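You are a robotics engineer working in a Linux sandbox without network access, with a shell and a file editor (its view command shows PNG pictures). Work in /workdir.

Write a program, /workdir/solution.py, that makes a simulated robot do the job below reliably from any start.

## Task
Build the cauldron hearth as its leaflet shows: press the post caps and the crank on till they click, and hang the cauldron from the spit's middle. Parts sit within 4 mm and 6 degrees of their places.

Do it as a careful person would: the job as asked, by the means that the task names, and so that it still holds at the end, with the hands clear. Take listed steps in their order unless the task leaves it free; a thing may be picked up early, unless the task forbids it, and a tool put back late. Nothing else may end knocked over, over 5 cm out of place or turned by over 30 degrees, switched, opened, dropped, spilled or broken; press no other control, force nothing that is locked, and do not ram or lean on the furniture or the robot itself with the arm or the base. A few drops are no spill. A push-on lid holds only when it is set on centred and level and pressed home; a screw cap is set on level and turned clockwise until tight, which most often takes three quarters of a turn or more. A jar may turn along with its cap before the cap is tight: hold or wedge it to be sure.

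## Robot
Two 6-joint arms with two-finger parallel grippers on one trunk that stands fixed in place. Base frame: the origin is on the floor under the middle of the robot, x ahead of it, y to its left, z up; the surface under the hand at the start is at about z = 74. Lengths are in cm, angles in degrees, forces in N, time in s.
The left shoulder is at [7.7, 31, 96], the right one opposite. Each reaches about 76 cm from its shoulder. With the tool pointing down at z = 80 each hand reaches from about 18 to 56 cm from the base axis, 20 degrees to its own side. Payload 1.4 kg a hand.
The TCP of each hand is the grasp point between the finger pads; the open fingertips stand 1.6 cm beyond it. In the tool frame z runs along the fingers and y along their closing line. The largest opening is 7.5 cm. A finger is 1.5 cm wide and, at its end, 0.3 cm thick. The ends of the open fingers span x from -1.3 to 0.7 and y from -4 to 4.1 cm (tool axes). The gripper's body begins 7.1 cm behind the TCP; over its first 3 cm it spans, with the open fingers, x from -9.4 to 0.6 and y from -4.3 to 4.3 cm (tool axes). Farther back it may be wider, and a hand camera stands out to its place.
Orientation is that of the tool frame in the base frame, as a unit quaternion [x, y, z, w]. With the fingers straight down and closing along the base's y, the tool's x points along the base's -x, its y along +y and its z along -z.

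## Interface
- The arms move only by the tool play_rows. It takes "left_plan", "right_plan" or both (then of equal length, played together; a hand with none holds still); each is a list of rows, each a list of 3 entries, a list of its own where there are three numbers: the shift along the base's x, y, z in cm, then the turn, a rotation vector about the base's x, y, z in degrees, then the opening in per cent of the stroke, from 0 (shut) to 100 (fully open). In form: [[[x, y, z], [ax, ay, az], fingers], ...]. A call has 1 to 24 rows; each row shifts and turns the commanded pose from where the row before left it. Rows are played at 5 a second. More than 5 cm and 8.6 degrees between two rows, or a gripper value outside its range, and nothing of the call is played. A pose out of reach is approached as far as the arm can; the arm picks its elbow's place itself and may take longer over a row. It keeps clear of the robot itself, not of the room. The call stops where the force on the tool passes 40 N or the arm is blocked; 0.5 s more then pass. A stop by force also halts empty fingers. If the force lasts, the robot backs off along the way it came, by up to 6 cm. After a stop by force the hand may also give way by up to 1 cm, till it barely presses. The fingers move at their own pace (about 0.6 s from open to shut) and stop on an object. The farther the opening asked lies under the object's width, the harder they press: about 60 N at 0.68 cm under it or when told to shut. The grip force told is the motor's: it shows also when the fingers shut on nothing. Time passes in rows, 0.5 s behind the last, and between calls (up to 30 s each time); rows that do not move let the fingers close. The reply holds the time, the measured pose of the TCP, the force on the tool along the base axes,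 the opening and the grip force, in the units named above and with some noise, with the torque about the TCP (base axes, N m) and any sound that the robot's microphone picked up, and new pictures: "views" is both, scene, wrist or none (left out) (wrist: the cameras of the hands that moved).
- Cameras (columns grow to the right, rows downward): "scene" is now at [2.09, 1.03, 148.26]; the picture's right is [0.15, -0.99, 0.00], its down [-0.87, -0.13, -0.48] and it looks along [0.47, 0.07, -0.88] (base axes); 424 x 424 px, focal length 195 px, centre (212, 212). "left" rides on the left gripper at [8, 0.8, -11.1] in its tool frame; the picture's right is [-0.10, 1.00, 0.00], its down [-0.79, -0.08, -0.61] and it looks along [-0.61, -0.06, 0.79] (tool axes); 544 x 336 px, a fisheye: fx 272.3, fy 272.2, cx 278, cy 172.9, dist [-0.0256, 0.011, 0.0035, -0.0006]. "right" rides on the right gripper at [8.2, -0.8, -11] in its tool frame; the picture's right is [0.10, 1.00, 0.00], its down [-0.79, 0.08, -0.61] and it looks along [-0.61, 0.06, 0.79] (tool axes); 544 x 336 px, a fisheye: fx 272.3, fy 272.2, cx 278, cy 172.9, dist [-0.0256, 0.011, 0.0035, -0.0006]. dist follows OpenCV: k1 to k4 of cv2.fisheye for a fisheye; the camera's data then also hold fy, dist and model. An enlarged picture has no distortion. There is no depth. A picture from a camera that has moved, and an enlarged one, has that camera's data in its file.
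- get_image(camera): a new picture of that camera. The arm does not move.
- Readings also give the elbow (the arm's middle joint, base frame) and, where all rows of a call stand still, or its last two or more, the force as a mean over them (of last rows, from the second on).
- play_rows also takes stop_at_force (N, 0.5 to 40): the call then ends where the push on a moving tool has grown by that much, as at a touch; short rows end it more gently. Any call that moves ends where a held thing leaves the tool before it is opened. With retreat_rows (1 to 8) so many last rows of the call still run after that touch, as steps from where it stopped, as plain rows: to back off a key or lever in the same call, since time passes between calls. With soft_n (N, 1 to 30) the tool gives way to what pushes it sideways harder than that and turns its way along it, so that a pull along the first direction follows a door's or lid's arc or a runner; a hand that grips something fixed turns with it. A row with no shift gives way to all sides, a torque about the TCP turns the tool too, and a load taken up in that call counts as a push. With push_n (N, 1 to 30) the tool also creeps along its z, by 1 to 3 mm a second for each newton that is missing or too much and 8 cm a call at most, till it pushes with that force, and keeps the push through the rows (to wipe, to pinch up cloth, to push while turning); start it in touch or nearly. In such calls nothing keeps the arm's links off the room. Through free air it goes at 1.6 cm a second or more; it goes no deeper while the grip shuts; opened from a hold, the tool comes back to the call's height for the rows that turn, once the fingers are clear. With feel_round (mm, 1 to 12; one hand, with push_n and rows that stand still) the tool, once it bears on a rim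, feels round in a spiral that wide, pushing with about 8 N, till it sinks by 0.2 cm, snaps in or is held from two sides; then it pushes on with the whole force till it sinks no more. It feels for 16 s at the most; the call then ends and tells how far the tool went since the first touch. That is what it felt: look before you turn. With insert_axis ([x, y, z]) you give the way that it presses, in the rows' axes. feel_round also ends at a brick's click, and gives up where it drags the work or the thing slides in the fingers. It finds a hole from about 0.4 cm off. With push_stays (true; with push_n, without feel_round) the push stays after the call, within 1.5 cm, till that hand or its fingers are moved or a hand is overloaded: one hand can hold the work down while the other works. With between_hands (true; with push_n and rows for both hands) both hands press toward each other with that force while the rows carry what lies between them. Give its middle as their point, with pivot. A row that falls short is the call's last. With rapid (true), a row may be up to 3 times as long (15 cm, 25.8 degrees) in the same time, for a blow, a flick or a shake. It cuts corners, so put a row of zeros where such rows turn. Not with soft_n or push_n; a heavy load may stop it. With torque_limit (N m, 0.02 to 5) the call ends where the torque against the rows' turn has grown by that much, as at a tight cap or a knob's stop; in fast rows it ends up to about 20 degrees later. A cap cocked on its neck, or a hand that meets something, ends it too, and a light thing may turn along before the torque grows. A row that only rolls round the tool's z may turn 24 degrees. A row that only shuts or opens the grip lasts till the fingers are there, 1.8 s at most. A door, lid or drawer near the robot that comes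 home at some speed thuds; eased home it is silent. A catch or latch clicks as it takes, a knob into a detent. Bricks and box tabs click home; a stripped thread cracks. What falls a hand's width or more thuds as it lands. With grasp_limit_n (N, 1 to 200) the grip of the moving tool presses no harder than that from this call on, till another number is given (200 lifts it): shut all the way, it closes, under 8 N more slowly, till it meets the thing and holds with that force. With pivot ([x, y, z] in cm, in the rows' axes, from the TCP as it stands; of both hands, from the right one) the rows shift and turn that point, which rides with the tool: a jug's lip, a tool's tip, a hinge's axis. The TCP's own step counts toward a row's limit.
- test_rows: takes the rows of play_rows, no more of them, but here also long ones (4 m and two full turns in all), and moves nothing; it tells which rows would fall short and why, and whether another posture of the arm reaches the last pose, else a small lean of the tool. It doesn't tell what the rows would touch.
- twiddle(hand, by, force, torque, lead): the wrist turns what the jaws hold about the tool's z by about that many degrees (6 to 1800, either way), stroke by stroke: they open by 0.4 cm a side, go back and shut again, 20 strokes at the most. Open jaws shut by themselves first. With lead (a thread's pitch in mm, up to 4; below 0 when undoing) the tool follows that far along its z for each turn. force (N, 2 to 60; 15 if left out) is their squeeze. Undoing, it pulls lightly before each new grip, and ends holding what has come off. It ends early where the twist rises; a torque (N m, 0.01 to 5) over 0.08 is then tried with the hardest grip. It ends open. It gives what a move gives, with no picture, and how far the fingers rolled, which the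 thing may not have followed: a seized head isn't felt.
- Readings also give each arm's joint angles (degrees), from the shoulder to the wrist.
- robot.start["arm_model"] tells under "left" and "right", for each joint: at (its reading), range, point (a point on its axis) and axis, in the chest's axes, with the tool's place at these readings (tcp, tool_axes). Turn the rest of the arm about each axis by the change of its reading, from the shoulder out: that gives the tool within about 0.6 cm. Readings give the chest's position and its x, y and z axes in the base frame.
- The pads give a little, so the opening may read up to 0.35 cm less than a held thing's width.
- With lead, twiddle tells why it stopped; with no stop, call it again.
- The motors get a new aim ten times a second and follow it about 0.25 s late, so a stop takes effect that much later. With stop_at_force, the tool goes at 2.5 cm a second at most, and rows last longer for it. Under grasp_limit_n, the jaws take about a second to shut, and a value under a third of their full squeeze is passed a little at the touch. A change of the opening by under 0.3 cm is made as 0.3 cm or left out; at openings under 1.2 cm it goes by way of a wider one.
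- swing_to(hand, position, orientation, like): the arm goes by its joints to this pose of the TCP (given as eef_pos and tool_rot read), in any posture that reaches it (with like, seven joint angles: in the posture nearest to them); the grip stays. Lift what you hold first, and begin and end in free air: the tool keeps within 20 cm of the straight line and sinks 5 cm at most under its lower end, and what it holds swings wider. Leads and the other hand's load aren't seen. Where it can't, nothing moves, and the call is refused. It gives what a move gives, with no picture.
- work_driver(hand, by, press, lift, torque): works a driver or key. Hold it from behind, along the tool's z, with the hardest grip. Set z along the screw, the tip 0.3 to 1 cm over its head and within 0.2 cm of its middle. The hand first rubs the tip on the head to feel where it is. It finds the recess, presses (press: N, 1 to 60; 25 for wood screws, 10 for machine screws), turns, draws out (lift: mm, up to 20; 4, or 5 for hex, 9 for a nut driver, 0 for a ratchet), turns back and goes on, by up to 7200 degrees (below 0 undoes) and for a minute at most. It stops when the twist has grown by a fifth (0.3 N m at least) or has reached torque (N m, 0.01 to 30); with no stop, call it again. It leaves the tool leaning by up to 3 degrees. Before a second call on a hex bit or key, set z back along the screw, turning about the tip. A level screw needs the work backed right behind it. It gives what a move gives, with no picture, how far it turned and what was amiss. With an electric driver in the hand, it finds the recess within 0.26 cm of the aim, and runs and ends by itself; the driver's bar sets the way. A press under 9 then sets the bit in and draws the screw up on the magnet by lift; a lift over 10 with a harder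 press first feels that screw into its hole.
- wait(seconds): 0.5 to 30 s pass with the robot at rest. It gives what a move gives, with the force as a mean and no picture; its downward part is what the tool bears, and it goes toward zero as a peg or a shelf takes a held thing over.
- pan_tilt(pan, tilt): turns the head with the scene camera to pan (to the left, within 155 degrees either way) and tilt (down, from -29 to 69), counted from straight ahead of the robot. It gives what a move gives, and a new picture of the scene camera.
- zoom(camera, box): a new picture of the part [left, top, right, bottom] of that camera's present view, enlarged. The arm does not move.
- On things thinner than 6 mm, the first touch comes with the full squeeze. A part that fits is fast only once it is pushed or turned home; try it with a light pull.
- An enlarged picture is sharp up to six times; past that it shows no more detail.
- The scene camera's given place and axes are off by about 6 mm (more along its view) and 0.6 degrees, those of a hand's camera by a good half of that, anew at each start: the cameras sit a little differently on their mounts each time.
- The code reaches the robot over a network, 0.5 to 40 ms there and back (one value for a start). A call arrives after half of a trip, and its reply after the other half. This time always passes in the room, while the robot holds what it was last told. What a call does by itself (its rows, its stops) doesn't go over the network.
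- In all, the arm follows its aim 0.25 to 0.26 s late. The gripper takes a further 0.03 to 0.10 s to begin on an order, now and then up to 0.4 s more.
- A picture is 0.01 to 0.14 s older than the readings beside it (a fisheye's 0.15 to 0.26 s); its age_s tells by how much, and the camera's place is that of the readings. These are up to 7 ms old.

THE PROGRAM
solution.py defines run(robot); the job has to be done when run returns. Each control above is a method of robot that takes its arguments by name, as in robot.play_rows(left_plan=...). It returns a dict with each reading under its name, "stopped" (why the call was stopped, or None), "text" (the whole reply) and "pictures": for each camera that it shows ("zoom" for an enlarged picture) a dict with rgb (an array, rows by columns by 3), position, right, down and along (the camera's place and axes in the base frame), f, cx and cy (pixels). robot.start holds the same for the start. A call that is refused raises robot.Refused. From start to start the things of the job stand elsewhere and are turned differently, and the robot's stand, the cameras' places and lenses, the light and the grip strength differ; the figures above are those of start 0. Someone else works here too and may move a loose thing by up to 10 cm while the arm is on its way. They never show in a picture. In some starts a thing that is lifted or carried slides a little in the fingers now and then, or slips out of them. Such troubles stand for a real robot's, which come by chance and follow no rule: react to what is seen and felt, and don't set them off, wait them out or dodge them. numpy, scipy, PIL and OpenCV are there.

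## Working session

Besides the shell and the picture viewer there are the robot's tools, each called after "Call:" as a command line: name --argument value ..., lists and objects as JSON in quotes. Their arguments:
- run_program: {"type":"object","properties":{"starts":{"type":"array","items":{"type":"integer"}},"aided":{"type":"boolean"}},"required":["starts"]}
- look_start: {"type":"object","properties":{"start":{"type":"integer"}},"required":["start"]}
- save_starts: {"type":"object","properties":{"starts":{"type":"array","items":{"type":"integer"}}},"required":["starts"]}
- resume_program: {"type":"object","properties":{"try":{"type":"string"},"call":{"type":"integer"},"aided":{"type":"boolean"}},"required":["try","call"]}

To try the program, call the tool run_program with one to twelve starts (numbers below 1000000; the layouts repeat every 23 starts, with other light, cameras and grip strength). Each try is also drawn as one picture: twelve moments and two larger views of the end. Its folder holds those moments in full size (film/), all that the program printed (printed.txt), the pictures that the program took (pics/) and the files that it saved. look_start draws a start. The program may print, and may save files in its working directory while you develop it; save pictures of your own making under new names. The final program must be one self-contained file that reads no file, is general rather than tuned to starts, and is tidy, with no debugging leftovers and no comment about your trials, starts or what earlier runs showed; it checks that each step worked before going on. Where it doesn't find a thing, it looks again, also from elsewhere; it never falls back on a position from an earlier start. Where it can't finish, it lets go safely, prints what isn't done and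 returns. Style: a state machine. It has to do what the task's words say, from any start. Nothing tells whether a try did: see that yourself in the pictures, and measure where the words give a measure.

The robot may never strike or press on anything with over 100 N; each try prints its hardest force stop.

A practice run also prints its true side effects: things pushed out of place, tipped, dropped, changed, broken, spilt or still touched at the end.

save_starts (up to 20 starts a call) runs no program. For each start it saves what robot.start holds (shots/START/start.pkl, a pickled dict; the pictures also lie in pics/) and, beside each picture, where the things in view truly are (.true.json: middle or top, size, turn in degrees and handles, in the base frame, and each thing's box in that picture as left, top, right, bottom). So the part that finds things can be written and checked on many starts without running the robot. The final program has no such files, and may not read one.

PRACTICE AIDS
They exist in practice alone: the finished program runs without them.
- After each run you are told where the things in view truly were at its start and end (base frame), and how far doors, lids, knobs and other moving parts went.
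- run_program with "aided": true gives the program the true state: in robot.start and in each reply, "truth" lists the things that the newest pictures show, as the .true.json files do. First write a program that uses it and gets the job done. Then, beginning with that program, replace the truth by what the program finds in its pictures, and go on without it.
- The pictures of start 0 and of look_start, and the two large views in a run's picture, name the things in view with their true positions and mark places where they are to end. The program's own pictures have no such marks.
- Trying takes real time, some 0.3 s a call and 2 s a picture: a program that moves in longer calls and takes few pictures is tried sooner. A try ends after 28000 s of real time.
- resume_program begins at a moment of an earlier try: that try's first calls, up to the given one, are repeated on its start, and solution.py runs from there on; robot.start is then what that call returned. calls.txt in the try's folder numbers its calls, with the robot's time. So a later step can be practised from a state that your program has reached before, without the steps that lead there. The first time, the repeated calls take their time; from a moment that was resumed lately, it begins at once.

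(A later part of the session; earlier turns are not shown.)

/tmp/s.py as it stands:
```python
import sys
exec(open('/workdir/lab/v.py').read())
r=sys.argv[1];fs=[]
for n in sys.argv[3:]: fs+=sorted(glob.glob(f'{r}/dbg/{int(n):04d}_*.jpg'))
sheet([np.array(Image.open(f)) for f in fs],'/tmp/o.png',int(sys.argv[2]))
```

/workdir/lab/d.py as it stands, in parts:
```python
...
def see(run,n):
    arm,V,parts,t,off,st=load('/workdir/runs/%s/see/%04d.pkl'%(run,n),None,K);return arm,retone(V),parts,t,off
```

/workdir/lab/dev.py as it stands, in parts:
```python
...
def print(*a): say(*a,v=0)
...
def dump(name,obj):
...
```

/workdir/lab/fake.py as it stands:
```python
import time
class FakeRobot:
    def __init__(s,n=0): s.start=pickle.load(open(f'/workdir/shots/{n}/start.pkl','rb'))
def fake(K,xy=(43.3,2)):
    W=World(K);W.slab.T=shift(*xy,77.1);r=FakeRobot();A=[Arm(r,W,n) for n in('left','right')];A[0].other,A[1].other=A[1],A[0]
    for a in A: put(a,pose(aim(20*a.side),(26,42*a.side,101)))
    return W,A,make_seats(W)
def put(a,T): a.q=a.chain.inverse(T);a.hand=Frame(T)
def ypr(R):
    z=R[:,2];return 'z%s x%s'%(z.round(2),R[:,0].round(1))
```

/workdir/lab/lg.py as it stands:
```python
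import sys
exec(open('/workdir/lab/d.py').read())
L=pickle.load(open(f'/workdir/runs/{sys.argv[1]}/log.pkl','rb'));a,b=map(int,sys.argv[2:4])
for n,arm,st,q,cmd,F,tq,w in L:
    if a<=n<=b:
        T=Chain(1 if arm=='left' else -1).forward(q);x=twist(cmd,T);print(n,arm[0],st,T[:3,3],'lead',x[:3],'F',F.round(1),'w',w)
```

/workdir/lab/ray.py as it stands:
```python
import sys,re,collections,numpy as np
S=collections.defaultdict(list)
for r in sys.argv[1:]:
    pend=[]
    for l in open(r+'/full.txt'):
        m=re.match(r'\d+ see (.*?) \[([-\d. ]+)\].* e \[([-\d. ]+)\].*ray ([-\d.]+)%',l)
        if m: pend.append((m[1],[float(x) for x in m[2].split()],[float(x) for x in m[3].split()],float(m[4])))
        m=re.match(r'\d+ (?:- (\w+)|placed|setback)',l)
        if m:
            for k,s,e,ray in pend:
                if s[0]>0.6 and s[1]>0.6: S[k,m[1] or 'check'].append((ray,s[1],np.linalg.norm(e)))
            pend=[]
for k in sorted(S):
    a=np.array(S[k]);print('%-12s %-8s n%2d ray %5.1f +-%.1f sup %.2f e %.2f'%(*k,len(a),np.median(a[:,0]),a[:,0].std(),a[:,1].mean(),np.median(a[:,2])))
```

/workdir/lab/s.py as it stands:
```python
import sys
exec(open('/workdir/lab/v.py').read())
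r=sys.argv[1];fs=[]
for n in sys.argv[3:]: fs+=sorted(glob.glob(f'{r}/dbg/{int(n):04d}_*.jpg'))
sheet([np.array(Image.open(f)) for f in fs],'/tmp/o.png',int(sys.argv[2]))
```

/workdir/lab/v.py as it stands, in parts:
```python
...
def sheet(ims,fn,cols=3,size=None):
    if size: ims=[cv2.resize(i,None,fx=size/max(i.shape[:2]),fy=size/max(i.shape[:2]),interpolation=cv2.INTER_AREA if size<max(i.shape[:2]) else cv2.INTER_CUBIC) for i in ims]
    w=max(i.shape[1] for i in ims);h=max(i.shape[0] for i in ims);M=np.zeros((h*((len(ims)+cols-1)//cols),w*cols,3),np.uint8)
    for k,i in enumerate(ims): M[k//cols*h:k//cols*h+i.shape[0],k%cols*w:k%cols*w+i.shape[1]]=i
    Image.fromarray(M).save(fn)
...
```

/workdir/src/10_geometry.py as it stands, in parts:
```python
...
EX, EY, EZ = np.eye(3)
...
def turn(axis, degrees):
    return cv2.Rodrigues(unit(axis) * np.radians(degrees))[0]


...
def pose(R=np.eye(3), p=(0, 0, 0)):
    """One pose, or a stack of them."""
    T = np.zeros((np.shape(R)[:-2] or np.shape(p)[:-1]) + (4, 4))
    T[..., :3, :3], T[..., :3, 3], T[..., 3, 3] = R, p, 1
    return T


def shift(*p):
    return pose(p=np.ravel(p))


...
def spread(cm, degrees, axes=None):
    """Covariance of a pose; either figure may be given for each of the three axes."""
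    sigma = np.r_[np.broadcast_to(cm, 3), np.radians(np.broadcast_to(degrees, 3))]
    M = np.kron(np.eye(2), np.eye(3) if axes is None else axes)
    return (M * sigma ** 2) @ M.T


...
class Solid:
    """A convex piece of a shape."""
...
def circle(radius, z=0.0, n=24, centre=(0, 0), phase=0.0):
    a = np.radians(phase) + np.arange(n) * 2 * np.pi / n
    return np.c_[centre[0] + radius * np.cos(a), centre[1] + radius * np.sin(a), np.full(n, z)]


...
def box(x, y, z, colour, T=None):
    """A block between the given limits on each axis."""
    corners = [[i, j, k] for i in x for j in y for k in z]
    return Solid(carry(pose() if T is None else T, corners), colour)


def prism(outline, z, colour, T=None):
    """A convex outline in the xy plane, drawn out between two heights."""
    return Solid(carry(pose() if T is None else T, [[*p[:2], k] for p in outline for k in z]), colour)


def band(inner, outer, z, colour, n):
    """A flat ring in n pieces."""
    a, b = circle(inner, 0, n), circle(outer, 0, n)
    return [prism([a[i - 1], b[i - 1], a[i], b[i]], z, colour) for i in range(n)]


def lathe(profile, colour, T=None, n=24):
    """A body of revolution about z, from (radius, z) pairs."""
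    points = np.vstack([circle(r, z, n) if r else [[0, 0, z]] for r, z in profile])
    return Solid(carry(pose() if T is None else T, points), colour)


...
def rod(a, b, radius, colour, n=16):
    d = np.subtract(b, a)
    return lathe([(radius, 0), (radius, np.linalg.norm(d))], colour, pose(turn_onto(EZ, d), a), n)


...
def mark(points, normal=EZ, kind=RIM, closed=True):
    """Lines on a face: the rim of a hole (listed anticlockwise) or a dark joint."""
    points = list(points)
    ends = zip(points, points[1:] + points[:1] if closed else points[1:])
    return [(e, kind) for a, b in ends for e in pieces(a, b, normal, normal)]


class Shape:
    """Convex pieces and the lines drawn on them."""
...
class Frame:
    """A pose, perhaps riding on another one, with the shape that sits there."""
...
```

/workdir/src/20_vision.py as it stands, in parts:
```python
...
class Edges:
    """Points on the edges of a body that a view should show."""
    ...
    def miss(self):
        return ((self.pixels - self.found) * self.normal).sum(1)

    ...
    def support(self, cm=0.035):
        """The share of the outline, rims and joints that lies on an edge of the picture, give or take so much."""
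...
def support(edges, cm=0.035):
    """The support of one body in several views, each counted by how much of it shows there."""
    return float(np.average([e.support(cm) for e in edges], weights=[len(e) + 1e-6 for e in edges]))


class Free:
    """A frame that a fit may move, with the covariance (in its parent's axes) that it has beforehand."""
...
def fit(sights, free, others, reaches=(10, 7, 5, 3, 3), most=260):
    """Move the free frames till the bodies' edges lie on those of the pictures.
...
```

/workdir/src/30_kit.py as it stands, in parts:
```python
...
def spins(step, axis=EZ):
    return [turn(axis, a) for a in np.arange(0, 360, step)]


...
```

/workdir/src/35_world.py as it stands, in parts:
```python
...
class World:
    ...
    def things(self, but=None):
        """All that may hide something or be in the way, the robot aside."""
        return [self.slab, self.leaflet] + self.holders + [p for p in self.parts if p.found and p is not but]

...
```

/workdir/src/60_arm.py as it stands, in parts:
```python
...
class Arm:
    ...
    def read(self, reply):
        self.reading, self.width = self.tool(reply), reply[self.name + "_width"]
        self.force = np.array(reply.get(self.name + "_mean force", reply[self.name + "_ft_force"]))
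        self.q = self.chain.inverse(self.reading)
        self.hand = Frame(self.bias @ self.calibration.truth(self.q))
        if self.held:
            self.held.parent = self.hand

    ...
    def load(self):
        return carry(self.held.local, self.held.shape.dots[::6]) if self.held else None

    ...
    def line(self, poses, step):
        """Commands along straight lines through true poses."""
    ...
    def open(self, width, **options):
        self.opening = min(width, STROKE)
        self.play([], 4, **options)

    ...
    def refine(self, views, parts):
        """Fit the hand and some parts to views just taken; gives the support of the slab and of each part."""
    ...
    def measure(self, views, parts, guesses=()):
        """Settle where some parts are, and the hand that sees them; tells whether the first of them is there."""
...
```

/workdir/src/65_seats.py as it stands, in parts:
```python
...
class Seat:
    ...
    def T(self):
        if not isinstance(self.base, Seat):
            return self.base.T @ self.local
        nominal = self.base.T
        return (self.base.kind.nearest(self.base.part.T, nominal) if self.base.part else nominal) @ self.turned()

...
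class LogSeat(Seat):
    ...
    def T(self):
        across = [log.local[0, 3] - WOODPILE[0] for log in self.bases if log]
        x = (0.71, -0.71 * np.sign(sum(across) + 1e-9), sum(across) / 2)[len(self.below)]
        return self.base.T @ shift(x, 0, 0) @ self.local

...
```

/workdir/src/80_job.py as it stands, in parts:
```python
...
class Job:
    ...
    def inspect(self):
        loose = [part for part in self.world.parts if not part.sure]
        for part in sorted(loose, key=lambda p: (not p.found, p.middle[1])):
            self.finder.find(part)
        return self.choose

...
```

```bash
cd /workdir; cat lab/pfit.py lab/pot.py; sed -n 83,94p src/10_geometry.py
```

```text
from lab.v import *
import inspect
from scipy.spatial import cKDTree
exec(open('/workdir/lab/shapes.py').read())
def pfit(fn,T,views,fixed=(),others=(),sig=.08,posesig=(.3,3),camsig=(.15,.12),iters=5,init={},coarse=45,quiet=False,most=500):
    p0={k:v.default for k,v in inspect.signature(fn).parameters.items()};p0.update(init);p=dict(p0)
    names=[k for k in p if k not in fixed and not isinstance(p[k],str)]
    body=Frame(T,shape=fn(**p));fb=Free(body,spread(*posesig));fc=[Free(v.camera,spread(*camsig)) for v in views]
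    for v,f in zip(views,fc):
        for r in (coarse,9): e=[Edges(v,body,others)];take_shift(e,best_shift(e,r),f)
    S=[(v,body) for v in views];free=[fb]+fc
    for it in range(iters):
        E=fit(S,free,others,(12,9,7) if it==0 else (7,5) if it<3 else (4,),most)
        cols=[]
        for k in names:
            b2=Frame(body.T,shape=fn(**{**p,k:p[k]+.02}));col=[]
            for e in E:
                e2=Edges(e.view,b2,[],3000);f=lambda e:np.c_[e.pixels,e.normal*12,e.contour*10]
                d,i=cKDTree(f(e2)).query(f(e));col.append(((e2.pixels[i]-e.pixels)*e2.normal[i]).sum(1)/.02*(d<8))
            cols.append(np.concatenate(col))
        J=[]
        for e in E:
            pull=e.pull();J.append(np.hstack([(int(e.body.rides_on(f.frame))-int(e.view.camera.rides_on(f.frame)))*np.c_[pull,np.cross(e.world-f.frame.T[:3,3],pull)] for f in free]))
        J=np.c_[np.vstack(J),np.array(cols).T];m=np.concatenate([e.miss() for e in E]);w=np.concatenate([e.weight for e in E])/(1+(m/(3 if it<3 else 1.5))**2)**2
        from scipy.linalg import block_diag
        Pm=block_diag(*[f.prior for f in free],np.eye(len(names))/sig**2);x0=np.r_[np.concatenate([twist(f.frame.T,f.centre()) for f in free]),[p[k]-p0[k] for k in names]]
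        C=np.linalg.inv((J.T*w)@J+Pm);x=-C@(J.T@(w*m)+Pm@x0)
        for i,f in enumerate(free): f.frame.T=nudge(f.frame.T,x[6*i:6*i+6])
        for k,d in zip(names,x[6*len(free):]): p[k]+=d
        body.shape=fn(**p)
    E=fit(S,free,others,(3,),most)
    if not quiet: print(fn.__name__,' '.join('%s=%.2f'%(k,p[k]) for k in names),'| at',body.T[:3,3],'sup',np.array([e.support() for e in E]))
    return p,body,E
exec(open('/workdir/lab/d.py').read())
exec(open('/workdir/lab/fake.py').read())
G=K['cauldron'].grips
def desc(k):
    T=G.poses[k,0];z=T[:3,2];return 'w%.1f pad%s pitch %d yaw %d camup %d'%(G.widths[k],carry(T,(0,0,.9)).round(1),np.degrees(np.arccos(-z[2])),np.degrees(np.arctan2(z[1],z[0])),np.sign(T[2,0]))
_H=Handover
class Handover(_H):
    def __init__(s,*a):
        _H.__init__(s,*a)
        if np.isfinite(s.cost): print('     handover',s.giver.name,'%.1f'%s.cost,desc(s.give),'->',desc(s.take[0]),'pot up',(s.offer@inverse(G.poses[s.give,0]))[:3,2].round(1))
for l in range(12):
  tr=truth0(l);c=[t for t in tr if t['name']=='spit crank'][0]['centre'];t=[t for t in tr if t['name']=='hook cauldron'][0]
  W,A,S=fake(K,(c[0]+1.1,c[1]+21))
  for s in S[:15]:
    p=[p for p in W.parts if p.kind is s.kind and not p.seat][0];p.T=s.T;p.found=True;p.seat=s;s.part=p
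  seat=S[15];p=[p for p in W.parts if p.kind is seat.kind][0];p.T=pose(turn(EZ,t['yaw']),(*t['centre'][:2],74.9));p.found=True
  t0=time.time();r=plan_pick(A,p,seat,[]);print(l,t['yaw'],r and (r[0].name,desc(r[1])),'%.1fs'%(time.time()-t0))
class Solid:
    """A convex piece of a shape."""

    def __init__(self, points, colour):
        hull = ConvexHull(points)
        self.colour = colour
        self.points = hull.points[hull.vertices]
        _, first, face = np.unique(np.round(hull.equations, 3) + 0.0, axis=0,
                                   return_index=True, return_inverse=True)
        face = face.ravel()
        self.planes = hull.equations[first]
        self.centre = (self.points.min(0) + self.points.max(0)) / 2
```

```bash
cd /workdir; cat > lab/mfit.py <<'E'
# shared-parameter model fit over saved 'see' views: mfit(kindname, fn, data)
exec(open('/workdir/lab/d.py').read())
import inspect,re
from scipy.linalg import block_diag
def gather(kind,runs,least=.55,every=1):
    out=[]
    for r in runs:
        ns=[int(m[1]) for m in (re.match(r'(\d+) see %s \[[-\d.]+ ([\d.]+).*tilt ([\d.]+)/(\d+)'%kind,l) for l in open(r+'/full.txt')) if m and float(m[2])>least and abs(float(m[3])-float(m[4]))<5]
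        for n in ns[::every]:
            try: arm,V,parts,t,off=see(r.split('/')[-1],n)
            except Exception as e: continue
            if t is None: continue
            for b in arm.world.things(): b.margin=getattr(b,'margin',0)
            sup=arm.refine(V,parts);p=parts[0];p.shape=p.kind.shape
            out.append(dict(arm=arm,v=V[-1],part=p,truth=np.array(t['centre'])-off if sup[0]>.75 else None,name=r[-11:]+':%d'%n,others=[b for b in arm.world.things() if b is not p]))
    return out
def mfit(fn,data,fixed=(),sig=.1,iters=5,init={},most=400):
    p0={k:v.default for k,v in inspect.signature(fn).parameters.items()};p=dict(p0,**init);names=[k for k in p if k not in fixed];n=len(names)
    for it in range(iters):
        shape=fn(**p);more=[fn(**{**p,k:p[k]+.02}) for k in names];H=np.eye(n)/sig**2;b=H@[p[k]-p0[k] for k in names];S=[];R=[]
        for d in data:
            body,v=d['part'],d['v'];body.shape=shape;f=Free(body,spread(.4,3))
            e,=fit([(v,body)],[f],d['others'],(9,6,4) if it<2 else (5,3),most);S.append(e.support())
            if len(e)<30: continue
            cols=[];g=lambda e:np.c_[e.pixels,e.normal*12,e.contour*10]
            for s2 in more:
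                e2=Edges(v,Frame(body.T,shape=s2),[],1500);dd,i=cKDTree(g(e2)).query(g(e));cols.append(((e2.pixels[i]-e.pixels)*e2.normal[i]).sum(1)/.02*(dd<6))
            pull=e.pull();J=np.c_[pull,np.cross(e.world-body.T[:3,3],pull),np.clip(np.array(cols).T,-80,80)];m=e.miss();w=e.weight/(1+(m/(4 if it<2 else 2))**2)**2*.1
            A=(J.T*w)@J;c=J.T@(w*m)
            if d['truth'] is not None:
                lever=body.middle-body.T[:3,3];Jt=np.zeros((3,6+n));Jt[:,:3]=np.eye(3);Jt[:,3:6]=np.cross(lever,np.eye(3));Jt[:,6:]=np.array([body.T[:3,:3]@(s2.centre-shape.centre)/.02 for s2 in more]).T
                r=body.middle-d['truth'];A+=Jt.T@Jt/.12**2;c+=Jt.T@r/.12**2;ray=body.middle-v.camera.T[:3,3];R.append(100*r@ray/(ray@ray))
            A[:6,:6]+=np.eye(6)*1;G=A[6:,:6]@np.linalg.inv(A[:6,:6]);H+=A[6:,6:]-G@A[:6,6:];b=b+c[6:]-G@c[:6]
        print(it,'support %.3f ray %.2f +-%.2f'%(np.mean(S),np.median(R),np.std(R)),flush=True)
        for k,x in zip(names,-np.linalg.solve(H,b)): p[k]+=x
    print(' '.join('%s=%.2f'%kv for kv in p.items()));return p
def show(data,fn='/tmp/o.png',size=(500,600)):
    ims=[]
    for d in data:
        v=d['v'];E=Edges(v,d['part'],d['others']);E.measure(3);lo=E.pixels.min(0)-15;hi=E.pixels.max(0)+15;k=min(size/(hi-lo));M=np.array([[k,0,-k*lo[0]+.5*k-.5],[0,k,-k*lo[1]+.5*k-.5]])
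        im=cv2.warpAffine((255*(v.rgb/255.)**.6).astype(np.uint8),M,size,flags=cv2.INTER_CUBIC)
        for p,m,c in zip(E.pixels,E.miss(),E.clear): cv2.circle(im,tuple(np.round((M@[*p,1])*16).astype(int)),20,(0,255,255) if abs(m)<1.5 and c>.5 else (255,255,0) if c<=.5 else (255,0,255),-1,cv2.LINE_AA,4)
        ims.append(im)
    sheet(ims,fn,3)
E
cat > /tmp/a.py <<'E'
exec(open('/workdir/lab/mfit.py').read())
def hoop(profile,colour,n=24):
    rings=np.array([circle(r,z,n) for r,z in profile]);return [Solid(rings[:,[i-1,i]].reshape(-1,3),colour) for i in range(n)]
def pot(r0=1.79,r1=2.3,z1=.5,r2=2.68,z2=1.2,r3=2.81,z3=2.11,r4=2.65,z4=3.03,r5=2.17,z5=3.94,ro=2.48,zl=4.2,zt=4.45,ri=2.0,zb=4.15,w=.18,
        y0=2.61,b0=4.27,y1=2.28,b1=5.53,y2=1.36,b2=6.5,b3=6.89,x1=-.78,h1=7.92,x2=-.78,h2=9.12,x3=-.6,h3=9.62,x4=-.13,h4=9.89,x5=.39,h5=9.8,x6=.73,h6=9.39,x7=.89,h7=8.77):
    half=[(0,y0,b0),(0,y1,b1),(0,y2,b2)];bail=half+[(0,0,b3)]+[(x,-y,z) for x,y,z in half[::-1]]
    hook=[(0,0,b3),(x1,0,h1),(x2,0,h2),(x3,0,h3),(x4,0,h4),(x5,0,h5),(x6,0,h6),(x7,0,h7)]
    wires=[rod(a,b,w,'black',8) for line in (bail,hook) for a,b in zip(line,line[1:])]
    return Shape([lathe([(r0,0),(r1,z1),(r2,z2),(r3,z3),(r4,z4),(r5,z5)],'black'),lathe([(ri,z5),(ri,zb)],'brew')]+hoop([(ri,z5),(r5,z5),(ro,zl),(ro,zt),(ri,zt)],'black')+wires,mark(circle(ri-.03,zb+.01)))
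if __name__=='__main__':
    data=gather('cauldron',sorted(glob.glob('/workdir/runs/03[12]_*')),.55,2);print(len(data),sum(d['truth'] is not None for d in data),flush=True)
    p=mfit(pot,data,fixed=('z1','z2','z3','z4'),iters=5);pickle.dump(p,open('/tmp/pot.pkl','wb'))
    for d in data: d['part'].shape=pot(**p);fit([(d['v'],d['part'])],[Free(d['part'],spread(.3,2))],d['others'],(5,3))
    show(data[1::len(data)//6][:6])
E
cp /tmp/a.py lab/potfit.py; time python3 /tmp/a.py
```

```text
Traceback (most recent call last):
  File "/tmp/a.py", line 11, in <module>
    data=gather('cauldron',sorted(glob.glob('/workdir/runs/03[12]_*')),.55,2);print(len(data),sum(d['truth'] is not None for d in data),flush=True)
                                                                              ~~~~~^^^^^^^^^^^^^^^^^^^^^^^^^^^^^^^^^^^^^^^^^^^^^^^^^^^^^^^^^^^^^^^^
TypeError: print() got an unexpected keyword argument 'flush'

real	0m12.104s
user	0m11.132s
sys	0m1.082s
```

```bash
cd /workdir; sed -i 's/,flush=True//' lab/mfit.py lab/potfit.py; time python3 lab/potfit.py
```

```text
0 62 37
0 0 support 0.689 ray -0.44 +-0.85
0 1 support 0.758 ray -0.21 +-0.76
0 2 support 0.770 ray -0.06 +-0.71
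0 3 support 0.781 ray 0.14 +-0.65
0 4 support 0.795 ray 0.37 +-0.56
0 r0=1.77 r1=2.32 z1=0.50 r2=2.72 z2=1.20 r3=2.83 z3=2.11 r4=2.66 z4=3.03 r5=2.22 z5=3.94 ro=2.49 zl=4.21 zt=4.50 ri=2.05 zb=4.16 w=0.20 y0=2.60 b0=4.24 y1=2.27 b1=5.51 y2=1.33 b2=6.47 b3=6.85 x1=-0.74 h1=7.92 x2=-0.73 h2=9.10 x3=-0.57 h3=9.62 x4=-0.12 h4=9.87 x5=0.39 h5=9.77 x6=0.70 h6=9.38 x7=0.88 h7=8.77
real	1m8.352s
user	1m7.430s
sys	0m0.888s
```

```bash
cd /workdir; sed -i "s/iters=5);pickle/iters=7,init=pickle.load(open('\/tmp\/pot.pkl','rb')),sig=.2);pickle/; s/fixed=('z1','z2','z3','z4')/fixed=('z1','z3','r3')/" lab/potfit.py; python3 - <<'E'
import pickle;p=pickle.load(open('/tmp/pot.pkl','rb'));p={k:v*.996 for k,v in p.items()};pickle.dump(p,open('/tmp/pot.pkl','wb'))
E
time python3 lab/potfit.py; grep -h -A8 '"hook cauldron"' shots/0/pics/000_scene.true.json | tr -d ' \n' | cut -c1-300
```

```text
0 62 37
0 0 support 0.822 ray -0.04 +-0.46
0 1 support 0.839 ray 0.01 +-0.43
0 2 support 0.846 ray 0.02 +-0.42
0 3 support 0.847 ray 0.03 +-0.41
0 4 support 0.850 ray 0.07 +-0.41
0 5 support 0.849 ray 0.07 +-0.41
0 6 support 0.848 ray 0.04 +-0.41
0 r0=1.77 r1=2.30 z1=0.50 r2=2.73 z2=1.27 r3=2.82 z3=2.10 r4=2.65 z4=3.01 r5=2.19 z5=3.93 ro=2.49 zl=4.26 zt=4.49 ri=2.05 zb=4.16 w=0.20 y0=2.60 b0=4.19 y1=2.26 b1=5.49 y2=1.31 b2=6.45 b3=6.80 x1=-0.71 h1=7.88 x2=-0.73 h2=9.06 x3=-0.55 h3=9.57 x4=-0.11 h4=9.82 x5=0.38 h5=9.72 x6=0.65 h6=9.35 x7=0.88 h7=8.71
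{"time_s":0.0,"things":[{"name":"flamelight","centre":[38.9,18.5,76.8],"size":[3.5,3.5,3.8],"yaw":100.0,"tilt":0,"foot_top_z":[74.9,78.7],"box":[177,206,186,216]},{"name":"firering","centre":[55.4,43.7,74.7],"size":[5.9,5.9,1.4],"yaw":94.0,"tilt":0,"foot_top_z":[74.0,75.3],"box":[131,170,143,181]},{
real	1m24.308s
user	1m23.298s
sys	0m1.076s
```

View /tmp/o.png

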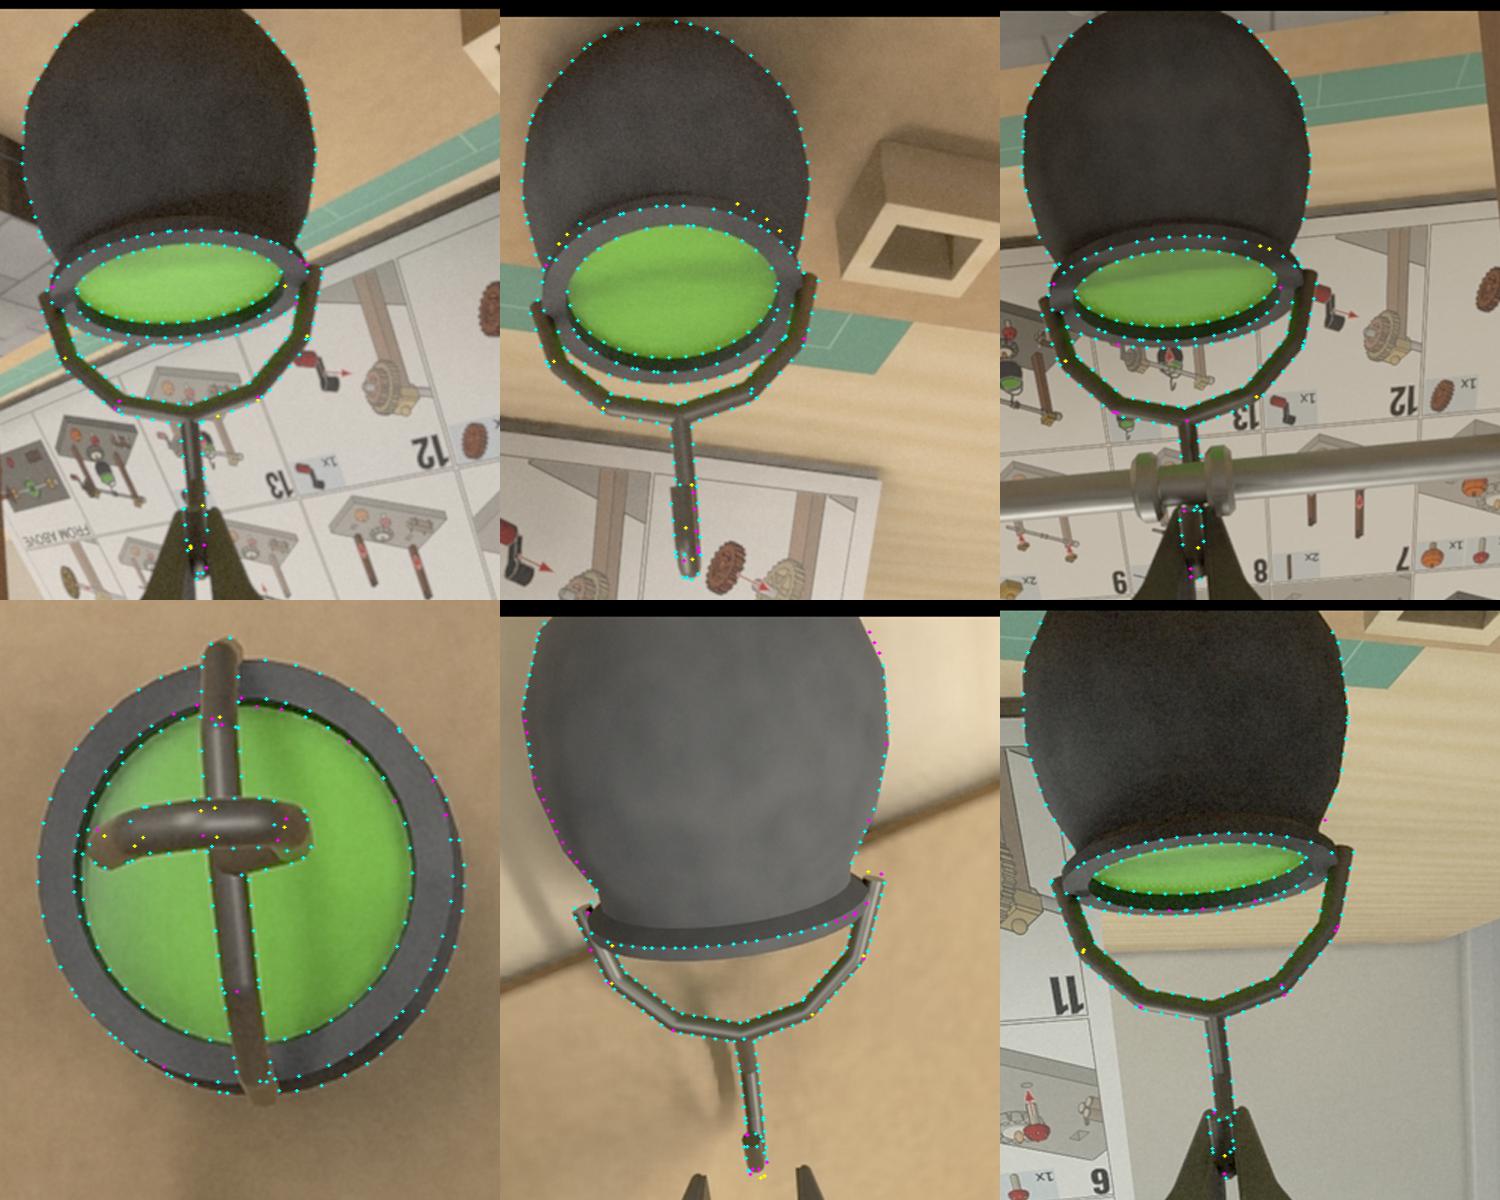

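```bash
cd /workdir; python3 - <<'E'
import json
for t in json.load(open('shots/0/pics/000_scene.true.json'))['things']: print(t['name'],t['size'],t['tilt'],t['foot_top_z'])
E
```

```text
flame light [3.5, 3.5, 3.8] 0 [74.9, 78.7]
fire ring [5.9, 5.9, 1.4] 0 [74.0, 75.3]
forked post [1.2, 2.0, 16.2] 0 [74.9, 91.1]
forked post [1.2, 2.0, 16.2] 0 [74.9, 91.1]
spit bar [1.6, 1.6, 22.2] 90 [75.7, 77.3]
big spit gear [5.0, 5.0, 0.8] 90 [74.9, 79.9]
little spit gear [3.5, 3.5, 0.8] 90 [74.9, 78.4]
hook cauldron [5.7, 5.6, 10.1] 0 [74.9, 85.0]
fire log [1.4, 1.4, 5.4] 90 [74.9, 76.3]
fire log [1.4, 1.4, 5.4] 90 [74.9, 76.3]
fire log [1.4, 1.4, 5.4] 90 [74.9, 76.3]
little pumpkin [3.4, 3.4, 4.7] 0 [74.9, 79.6]
little toadstool [2.7, 2.7, 5.0] 91 [73.5, 77.2]
post cap [2.0, 2.8, 2.3] 0 [74.9, 77.1]
post cap [2.0, 2.8, 2.3] 28 [74.0, 77.5]
spit crank [4.4, 1.6, 4.0] 90 [74.9, 76.5]
```

```bash
cd /workdir; python3 lab/ray.py runs/032_start* | head -32 | grep -v cauldron; cat > lab/pumpfit.py <<'E'
exec(open('/workdir/lab/mfit.py').read())
def pump(r1=1.1,z1=1.7,r2=1.48,z2=2.0,r3=1.73,z3=2.52,r4=1.72,z4=3.3,r5=1.37,z5=3.88,r6=.93,z6=3.98,s1=.92,s2=.96,rs=.5,rt=.21,zt=4.72,r7=1.76,z7=2.9):
    profile=[(0,z1),(r1,z1),(r2,z2),(r3,z3),(r7,z7),(r4,z4),(r5,z5),(r6,z6),(0,z6)];swell=np.array([[s1],[s2],[1],[s2],[s1]])
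    lobe=np.vstack([circle(r,0,32)[:5]*swell+z*EZ for r,z in profile])
    return Shape([lathe([(rs,0),(rs,z1)],'holder'),lathe([(rt,z6),(rt,zt)],'black',n=8)]+[Solid(lobe@R.T,'orange') for R in spins(45)])
data=gather('pumpkin',[r for r in sorted(glob.glob('/workdir/runs/032_*')) if '70' not in r],.7,1);print(len(data),sum(d['truth'] is not None for d in data))
p0={k:v.default*(1 if k[0]=='s' else .988) for k,v in inspect.signature(pump).parameters.items()};p0['rs']=.5;p0['zt']=4.7
p=mfit(pump,data,fixed=('rs','z7','zt'),iters=6,sig=.1,init=p0)
for d in data: d['part'].shape=pump(**p);fit([(d['v'],d['part'])],[Free(d['part'],spread(.3,2))],d['others'],(5,3))
show(data[1::len(data)//6][:6],size=(400,400))
E
time python3 lab/pumpfit.py
```

```text
big gear     carry    n 2 ray  -1.1 +-0.3 sup 0.84 e 0.21
big gear     check    n 7 ray  -0.8 +-0.2 sup 0.86 e 0.16
big gear     insert   n21 ray  -0.6 +-0.3 sup 0.85 e 0.13
big gear     review   n 4 ray  -0.2 +-0.4 sup 0.77 e 0.12
cap          carry    n 4 ray  -0.2 +-0.3 sup 0.88 e 0.09
cap          check    n 4 ray  -0.2 +-0.3 sup 0.91 e 0.11
cap          insert   n13 ray   0.3 +-0.3 sup 0.90 e 0.14
cap          pick     n12 ray  -0.3 +-0.6 sup 0.88 e 0.21
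cap          push     n 4 ray   0.2 +-0.1 sup 0.90 e 0.12
cap          review   n 7 ray   0.2 +-0.4 sup 0.87 e 0.11
cap          set_down n 1 ray  -0.5 +-0.0 sup 0.90 e 0.21
crank        check    n13 ray   1.0 +-0.6 sup 0.87 e 0.21
crank        insert   n21 ray   0.6 +-0.3 sup 0.90 e 0.17
crank        push     n 7 ray   0.8 +-0.4 sup 0.89 e 0.15
crank        review   n 4 ray   0.6 +-0.3 sup 0.87 e 0.13
crank        swing    n 2 ray   0.2 +-0.0 sup 0.87 e 0.05
flame        carry    n 3 ray  -0.4 +-0.2 sup 0.91 e 0.12
flame        check    n 8 ray  -0.3 +-0.3 sup 0.93 e 0.10
flame        insert   n24 ray   0.2 +-0.3 sup 0.86 e 0.07
flame        pick     n 3 ray  -0.1 +-0.2 sup 0.92 e 0.03
flame        push     n 8 ray  -0.2 +-0.3 sup 0.90 e 0.07
flame        review   n 4 ray   0.0 +-0.2 sup 0.95 e 0.09
little gear  carry    n 2 ray  -0.8 +-1.3 sup 0.86 e 0.32
little gear  check    n 3 ray   0.0 +-0.5 sup 0.82 e 0.19
little gear  insert   n15 ray   1.0 +-0.9 sup 0.85 e 0.19
0 82 62
0 0 support 0.889 ray -0.18 +-0.49
0 1 support 0.908 ray 0.25 +-0.45
0 2 support 0.909 ray 0.40 +-0.50
0 3 support 0.912 ray 0.38 +-0.51
0 4 support 0.915 ray 0.37 +-0.53
0 5 support 0.919 ray 0.36 +-0.52
0 r1=1.23 z1=1.76 r2=1.41 z2=1.94 r3=1.70 z3=2.44 r4=1.69 z4=3.29 r5=1.34 z5=3.87 r6=0.92 z6=3.96 s1=0.90 s2=0.97 rs=0.50 rt=0.21 zt=4.70 r7=1.70 z7=2.87
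real	0m37.441s
user	0m36.056s
sys	0m1.455s
```

View /tmp/o.png

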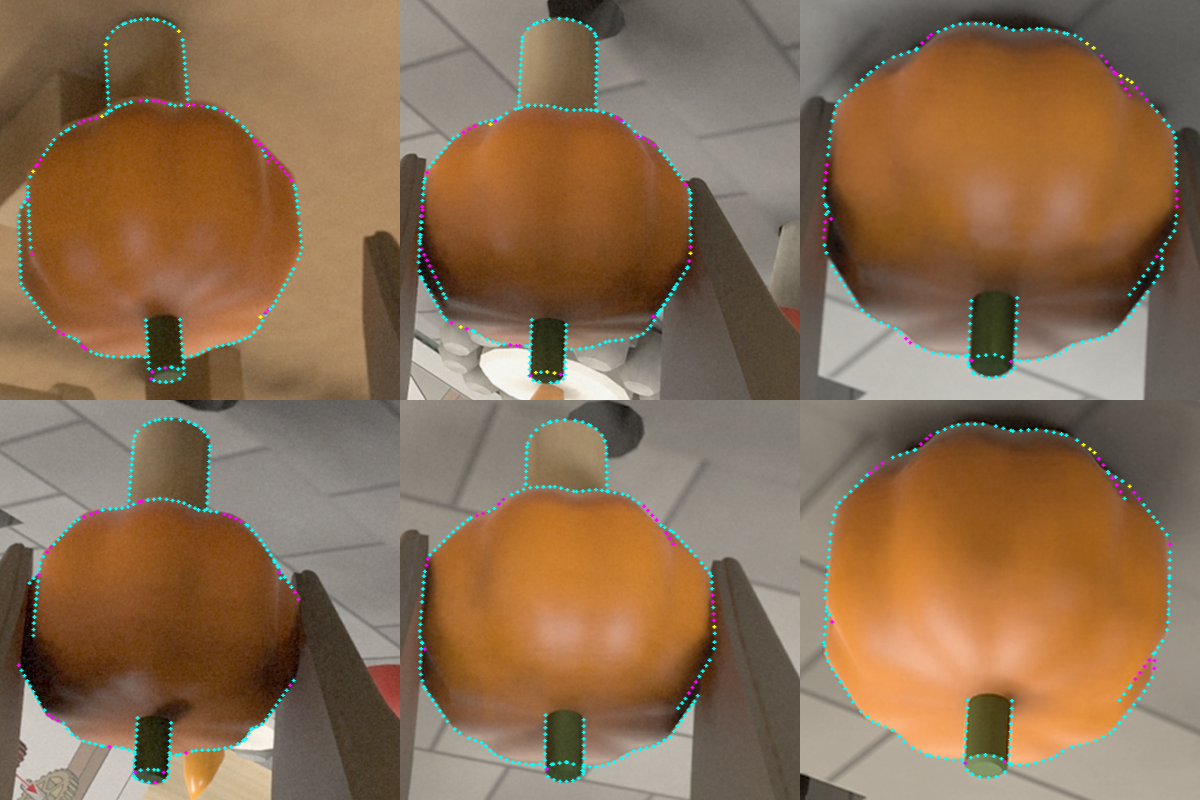

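```bash
cd /workdir; cat > lab/restfit.py <<'E'
exec(open('/workdir/lab/mfit.py').read())
def mkgear(tip0,teeth,colour):
    def gear(tip=tip0,root=tip0-.25,window=tip0-.73,f=.39,w0=.18,w1=.075,hub=.75,hole=.44):
        faces=(-f,f);tooth=[(root-.03,-w0),(root-.03,w0),(tip,-w1),(tip,w1)]
        solids=[lathe([(hub,z) for z in faces],colour,n=20)]+band(window,root,faces,colour,teeth)+[prism(tooth,faces,colour,pose(turn(EZ,360*(i+.5)/teeth))) for i in range(teeth)]
        return Shape(solids,[m for z in faces for m in mark(circle(hole,z,16),np.sign(z)*EZ)])
    return gear
def crank(r1=.63,z1=-4.03,r2=.8,z2=-3.86,z3=-1.71,r3=.63,z4=-1.61,rh=.8,xa=2.92,ya=.46,za=-1.11,xh=2.82,hole=.43):
    return Shape([lathe([(rh,z4),(rh,0)],'black'),box((0,xa),(-ya,ya),(z4,za),'black'),lathe([(r1,z1),(r2,z2),(r2,z3),(r3,z4)],'red',shift(xh,0,0))],mark(circle(hole,0,16)))
def toad(rs=.5,z0=3.54,r1=1.36,z1=3.89,r2=1.08,z2=4.52,r3=.5,z3=4.91,z4=5.0):
    return Shape([lathe([(rs,0),(rs,z0)],'white'),lathe([(r1,z0),(r1,z1),(r2,z2),(r3,z3),(0,z4)],'red')])
def ring(r0=.68,z1=.41,z2=1.03,r3=.54,z3=1.34,a=.5,b=.625,R=2.43,ri=1.92,ro=2.56,zb=.64):
    stone=np.vstack([circle(r,z,12) for r,z in [(r0,0),(1,z1),(1,z2),(r3,z3)]])*(a,b,1.026)+(R,0,0)
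    return Shape([Solid(stone@Q.T,'grey') for Q in spins(30)]+band(ri,ro,(0,zb),'grey',24))
def spit(za=6.4,ra=.61,fa=.37,ta=.27,zb=.7,rb=.68,fb=.32,tb=.12,zc=-8.57,rc=.62,fc=.26,tc=.12,r=.4,e0=-11.6,e1=-11.45,k0=8.8,k1=9.12,k2=10.31,k3=10.62,rk=.8,rk2=.5):
    collars=[(za,ra,fa,ta),(-za,ra,fa,ta),(zb,rb,fb,tb),(-zb,rb,fb,tb),(zc,rc,fc,tc)]
    return Shape([lathe([(.28,e0),(r,e1),(r,k0)],'steel',n=16),lathe([(r,k0),(rk,k1),(rk,k2),(rk2,k3)],'steel')]+[lathe([(r,z-foot),(R,z-top),(R,z+top),(r,z+foot)],'steel',n=16) for z,R,foot,top in collars])
F={'big gear':(mkgear(2.58,28,'brass'),2),'little gear':(mkgear(1.8,20,'copper'),2),'crank':(crank,2),'toadstool':(toad,2),'ring':(ring,2),'spit':(spit,2)}
for name in sys.argv[1:]:
    fn,ev=F[name];data=gather(name,[r for r in sorted(glob.glob('/workdir/runs/032_*')) if '70' not in r],.65,ev);print(name,len(data),sum(d['truth'] is not None for d in data))
    p=mfit(fn,data,iters=5,sig=.06)
E
(python3 lab/restfit.py "big gear" crank toadstool > /tmp/f1.txt 2>&1 &  python3 lab/restfit.py "little gear" ring spit > /tmp/f2.txt 2>&1; wait); cat /tmp/f1.txt /tmp/f2.txt | grep -v "^0 [123] "
```

```text
0 big gear 28 16
0 0 support 0.849 ray -0.67 +-0.33
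0 4 support 0.850 ray 0.00 +-0.32
0 tip=2.60 root=2.34 window=1.86 f=0.39 w0=0.18 w1=0.08 hub=0.75 hole=0.45
0 crank 50 19
0 0 support 0.882 ray 0.85 +-0.51
0 4 support 0.906 ray 0.37 +-0.39
0 r1=0.58 z1=-4.01 r2=0.79 z2=-3.80 z3=-1.73 r3=0.62 z4=-1.58 rh=0.80 xa=2.92 ya=0.47 za=-1.10 xh=2.82 hole=0.42
0 toadstool 34 25
0 0 support 0.937 ray 0.14 +-0.54
0 4 support 0.941 ray 0.03 +-0.52
0 rs=0.50 z0=3.55 r1=1.36 z1=3.94 r2=1.07 z2=4.55 r3=0.51 z3=4.91 z4=4.95
0 little gear 30 10
0 0 support 0.860 ray 1.07 +-0.97
0 4 support 0.875 ray 0.24 +-0.84
0 tip=1.80 root=1.56 window=1.06 f=0.40 w0=0.17 w1=0.08 hub=0.75 hole=0.44
0 ring 32 18
0 0 support 0.814 ray 0.39 +-0.19
0 4 support 0.823 ray 0.06 +-0.21
0 r0=0.63 z1=0.43 z2=1.05 r3=0.60 z3=1.33 a=0.50 b=0.62 R=2.42 ri=1.92 ro=2.58 zb=0.67
0 spit 31 30
0 0 support 0.832 ray 0.40 +-0.92
0 4 support 0.841 ray 0.19 +-0.91
0 za=6.42 ra=0.62 fa=0.36 ta=0.25 zb=0.70 rb=0.68 fb=0.31 tb=0.11 zc=-8.55 rc=0.62 fc=0.27 tc=0.13 r=0.40 e0=-11.59 e1=-11.45 k0=8.81 k1=9.12 k2=10.31 k3=10.61 rk=0.80 rk2=0.49
```

```bash
cd /workdir; sed -n '/^1602 /,$p' runs/032_start70/full.txt | grep -v " at \[" | cut -c1-150 | tail -32; python3 lab/s.py runs/032_start70 4 1703 1708 1713 1720 1729; python3 lab/lg.py 032_start70 1727 1736
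```

```text
1638 see spit [0.95 0.8 0.95 0.98] h 0.04 p 0.01 0.1 e [0.04 0.02 0.01] tilt 90.4/90 ray 0.1%
1653 see spit [0.91 0.65 0.4 0.17] h 0.10 p 0.15 1.2 e [0.31 -0.07 -0.17] tilt 88.4/96 ray 2.5%
1656 see spit [0.94 0.69 0.87 0.86] h 0.23 p 0.03 0.3 e [0.22 -0.07 -0.18] tilt 89.7/94 ray 2.1%
1661 see spit [0.96 0.7 0.83 0.99] h 0.05 p 0.03 0.6 e [0.29 -0.07 -0.25] tilt 90.6/94 ray 2.7%
1677 see spit [0.95 0.73 0.86 0.99] h 0.02 p 0.03 0.6 e [0.25 -0.1 -0.15] tilt 92.0/92 ray 2.2%
1680 see spit [0.95 0.74 0.84 0.98] h 0.09 p 0.02 0.4 e [0.21 -0.01 -0.26] tilt 89.5/94 ray 2.1%
1684 see spit [0.96 0.73 0.82 0.98] h 0.09 p 0.03 0.3 e [0.31 -0.03 -0.27] tilt 89.8/94 ray 2.7%
1695 - insert 64s
1698 see spit [0.93 0.73 0.14 0.88] h 0.16 p 0.08 1.1 e [0.31 -0.1 -0.31] tilt 86.8/97 ray 3.1%
1699 - push 4s
1702 - release 3s
1703 see spit [0.91 0.35 0.71 0.87] h 0.19 p 0.09 0.9 e [0.52 -0.2 2.24] tilt 91.4/66 ray -4.2%
1705 see spit [0.93 0.36 0.18 0.27] h 0.12 p 0.13 0.5 e [0.22 -0.18 2.21] tilt 90.3/66 ray -5.6%
1708 see spit [0.93 0.39 0.69 0.13] h 0.10 p 0.10 0.1 e [0.05 -0.05 2.09] tilt 88.9/66 ray -5.5%
1708 setback: the spit doesn't sit right
1708 - recover 0s
1713 inspect spit True [0.34 0.58] [49.9 -3.2 87.9] e [-0.15 0.48 0.38] tilt 63.6/66 ray -2.2%
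1713 - choose 12s
1713 plan spit right w 0.80 pad [0.5 0. 2.3] z [0.9 -0.3 -0.3] off 4.50
1718 see spit [0.9 0.76] h 0.17 p 0.56 3.8 e [0.06 0.52 -0.13] tilt 65.9/66 ray -1.4%
1720 see spit [0.91 0.83] h 0.14 p 0.18 2.1 e [0.16 0.63 -0.23] tilt 66.0/66 ray -1.7%
1728 - pick 19s
1729 see spit [0.93 0.81] h 0.16 p 0.11 1.2 e [0.09 0.79 -0.27] tilt 65.5/66 ray -3.2%
1731 > stopped in row 16 (right hand): the held thing left the tool; the commanded pose is now the measured one
1731 setback: stopped in row 16 (right hand): the held thing left the tool; the commanded pose is now the measured one
1732 > heard: thud, thud
1735 - recover 2s
1736 - finish 1s
1736 not done: spit, cap, cap, big gear, little gear, crank, cauldron
1736 - report 0s
1736 - report 0s
1736 end 2015s
0 1727 r pick [49.67 -4.56 89.25] lead [0.06 -0.05 0.14] F [-0.6 0.1 0.2] w 0.70
0 1728 r pick [49.1 -4.73 89.52] lead [0.65 0.09 3.31] F [2.2 1.1 -5.5] w 0.70
0 1730 r carry [49.69 -1.79 93.44] lead [0.57 1.41 2.04] F [ 5.1 4.7 -10.1] w 0.97
0 1731 r carry [49.39 -2.12 95.01] lead [0.87 1.74 0.47] F [-1.6 -0.8 -1.1] w 0.00
0 1732 r recover [49.35 -2.02 94.9] lead [-0.18 -0.28 0.51] F [0.1 0.1 -0.1] w 0.00
0 1733 r recover [49.33 -1.89 94.87] lead [-0.26 -0.18 0.17] F [-0.4 0. 0.2] w 0.00
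0 1734 r recover [49.33 -1.88 94.88] lead [-0.26 -0.19 0.16] F [0.1 0. 0.1] w 1.50
0 1735 r recover [45.57 -2.06 97.22] lead [-0.41 -0.23 0.53] F [1.1 0.7 -0.2] w 1.50
0 1736 r finish [25.67 -41.26 100.9] lead [-0.25 -0.16 0.59] F [0.3 -0.2 0.1] w 1.50
```

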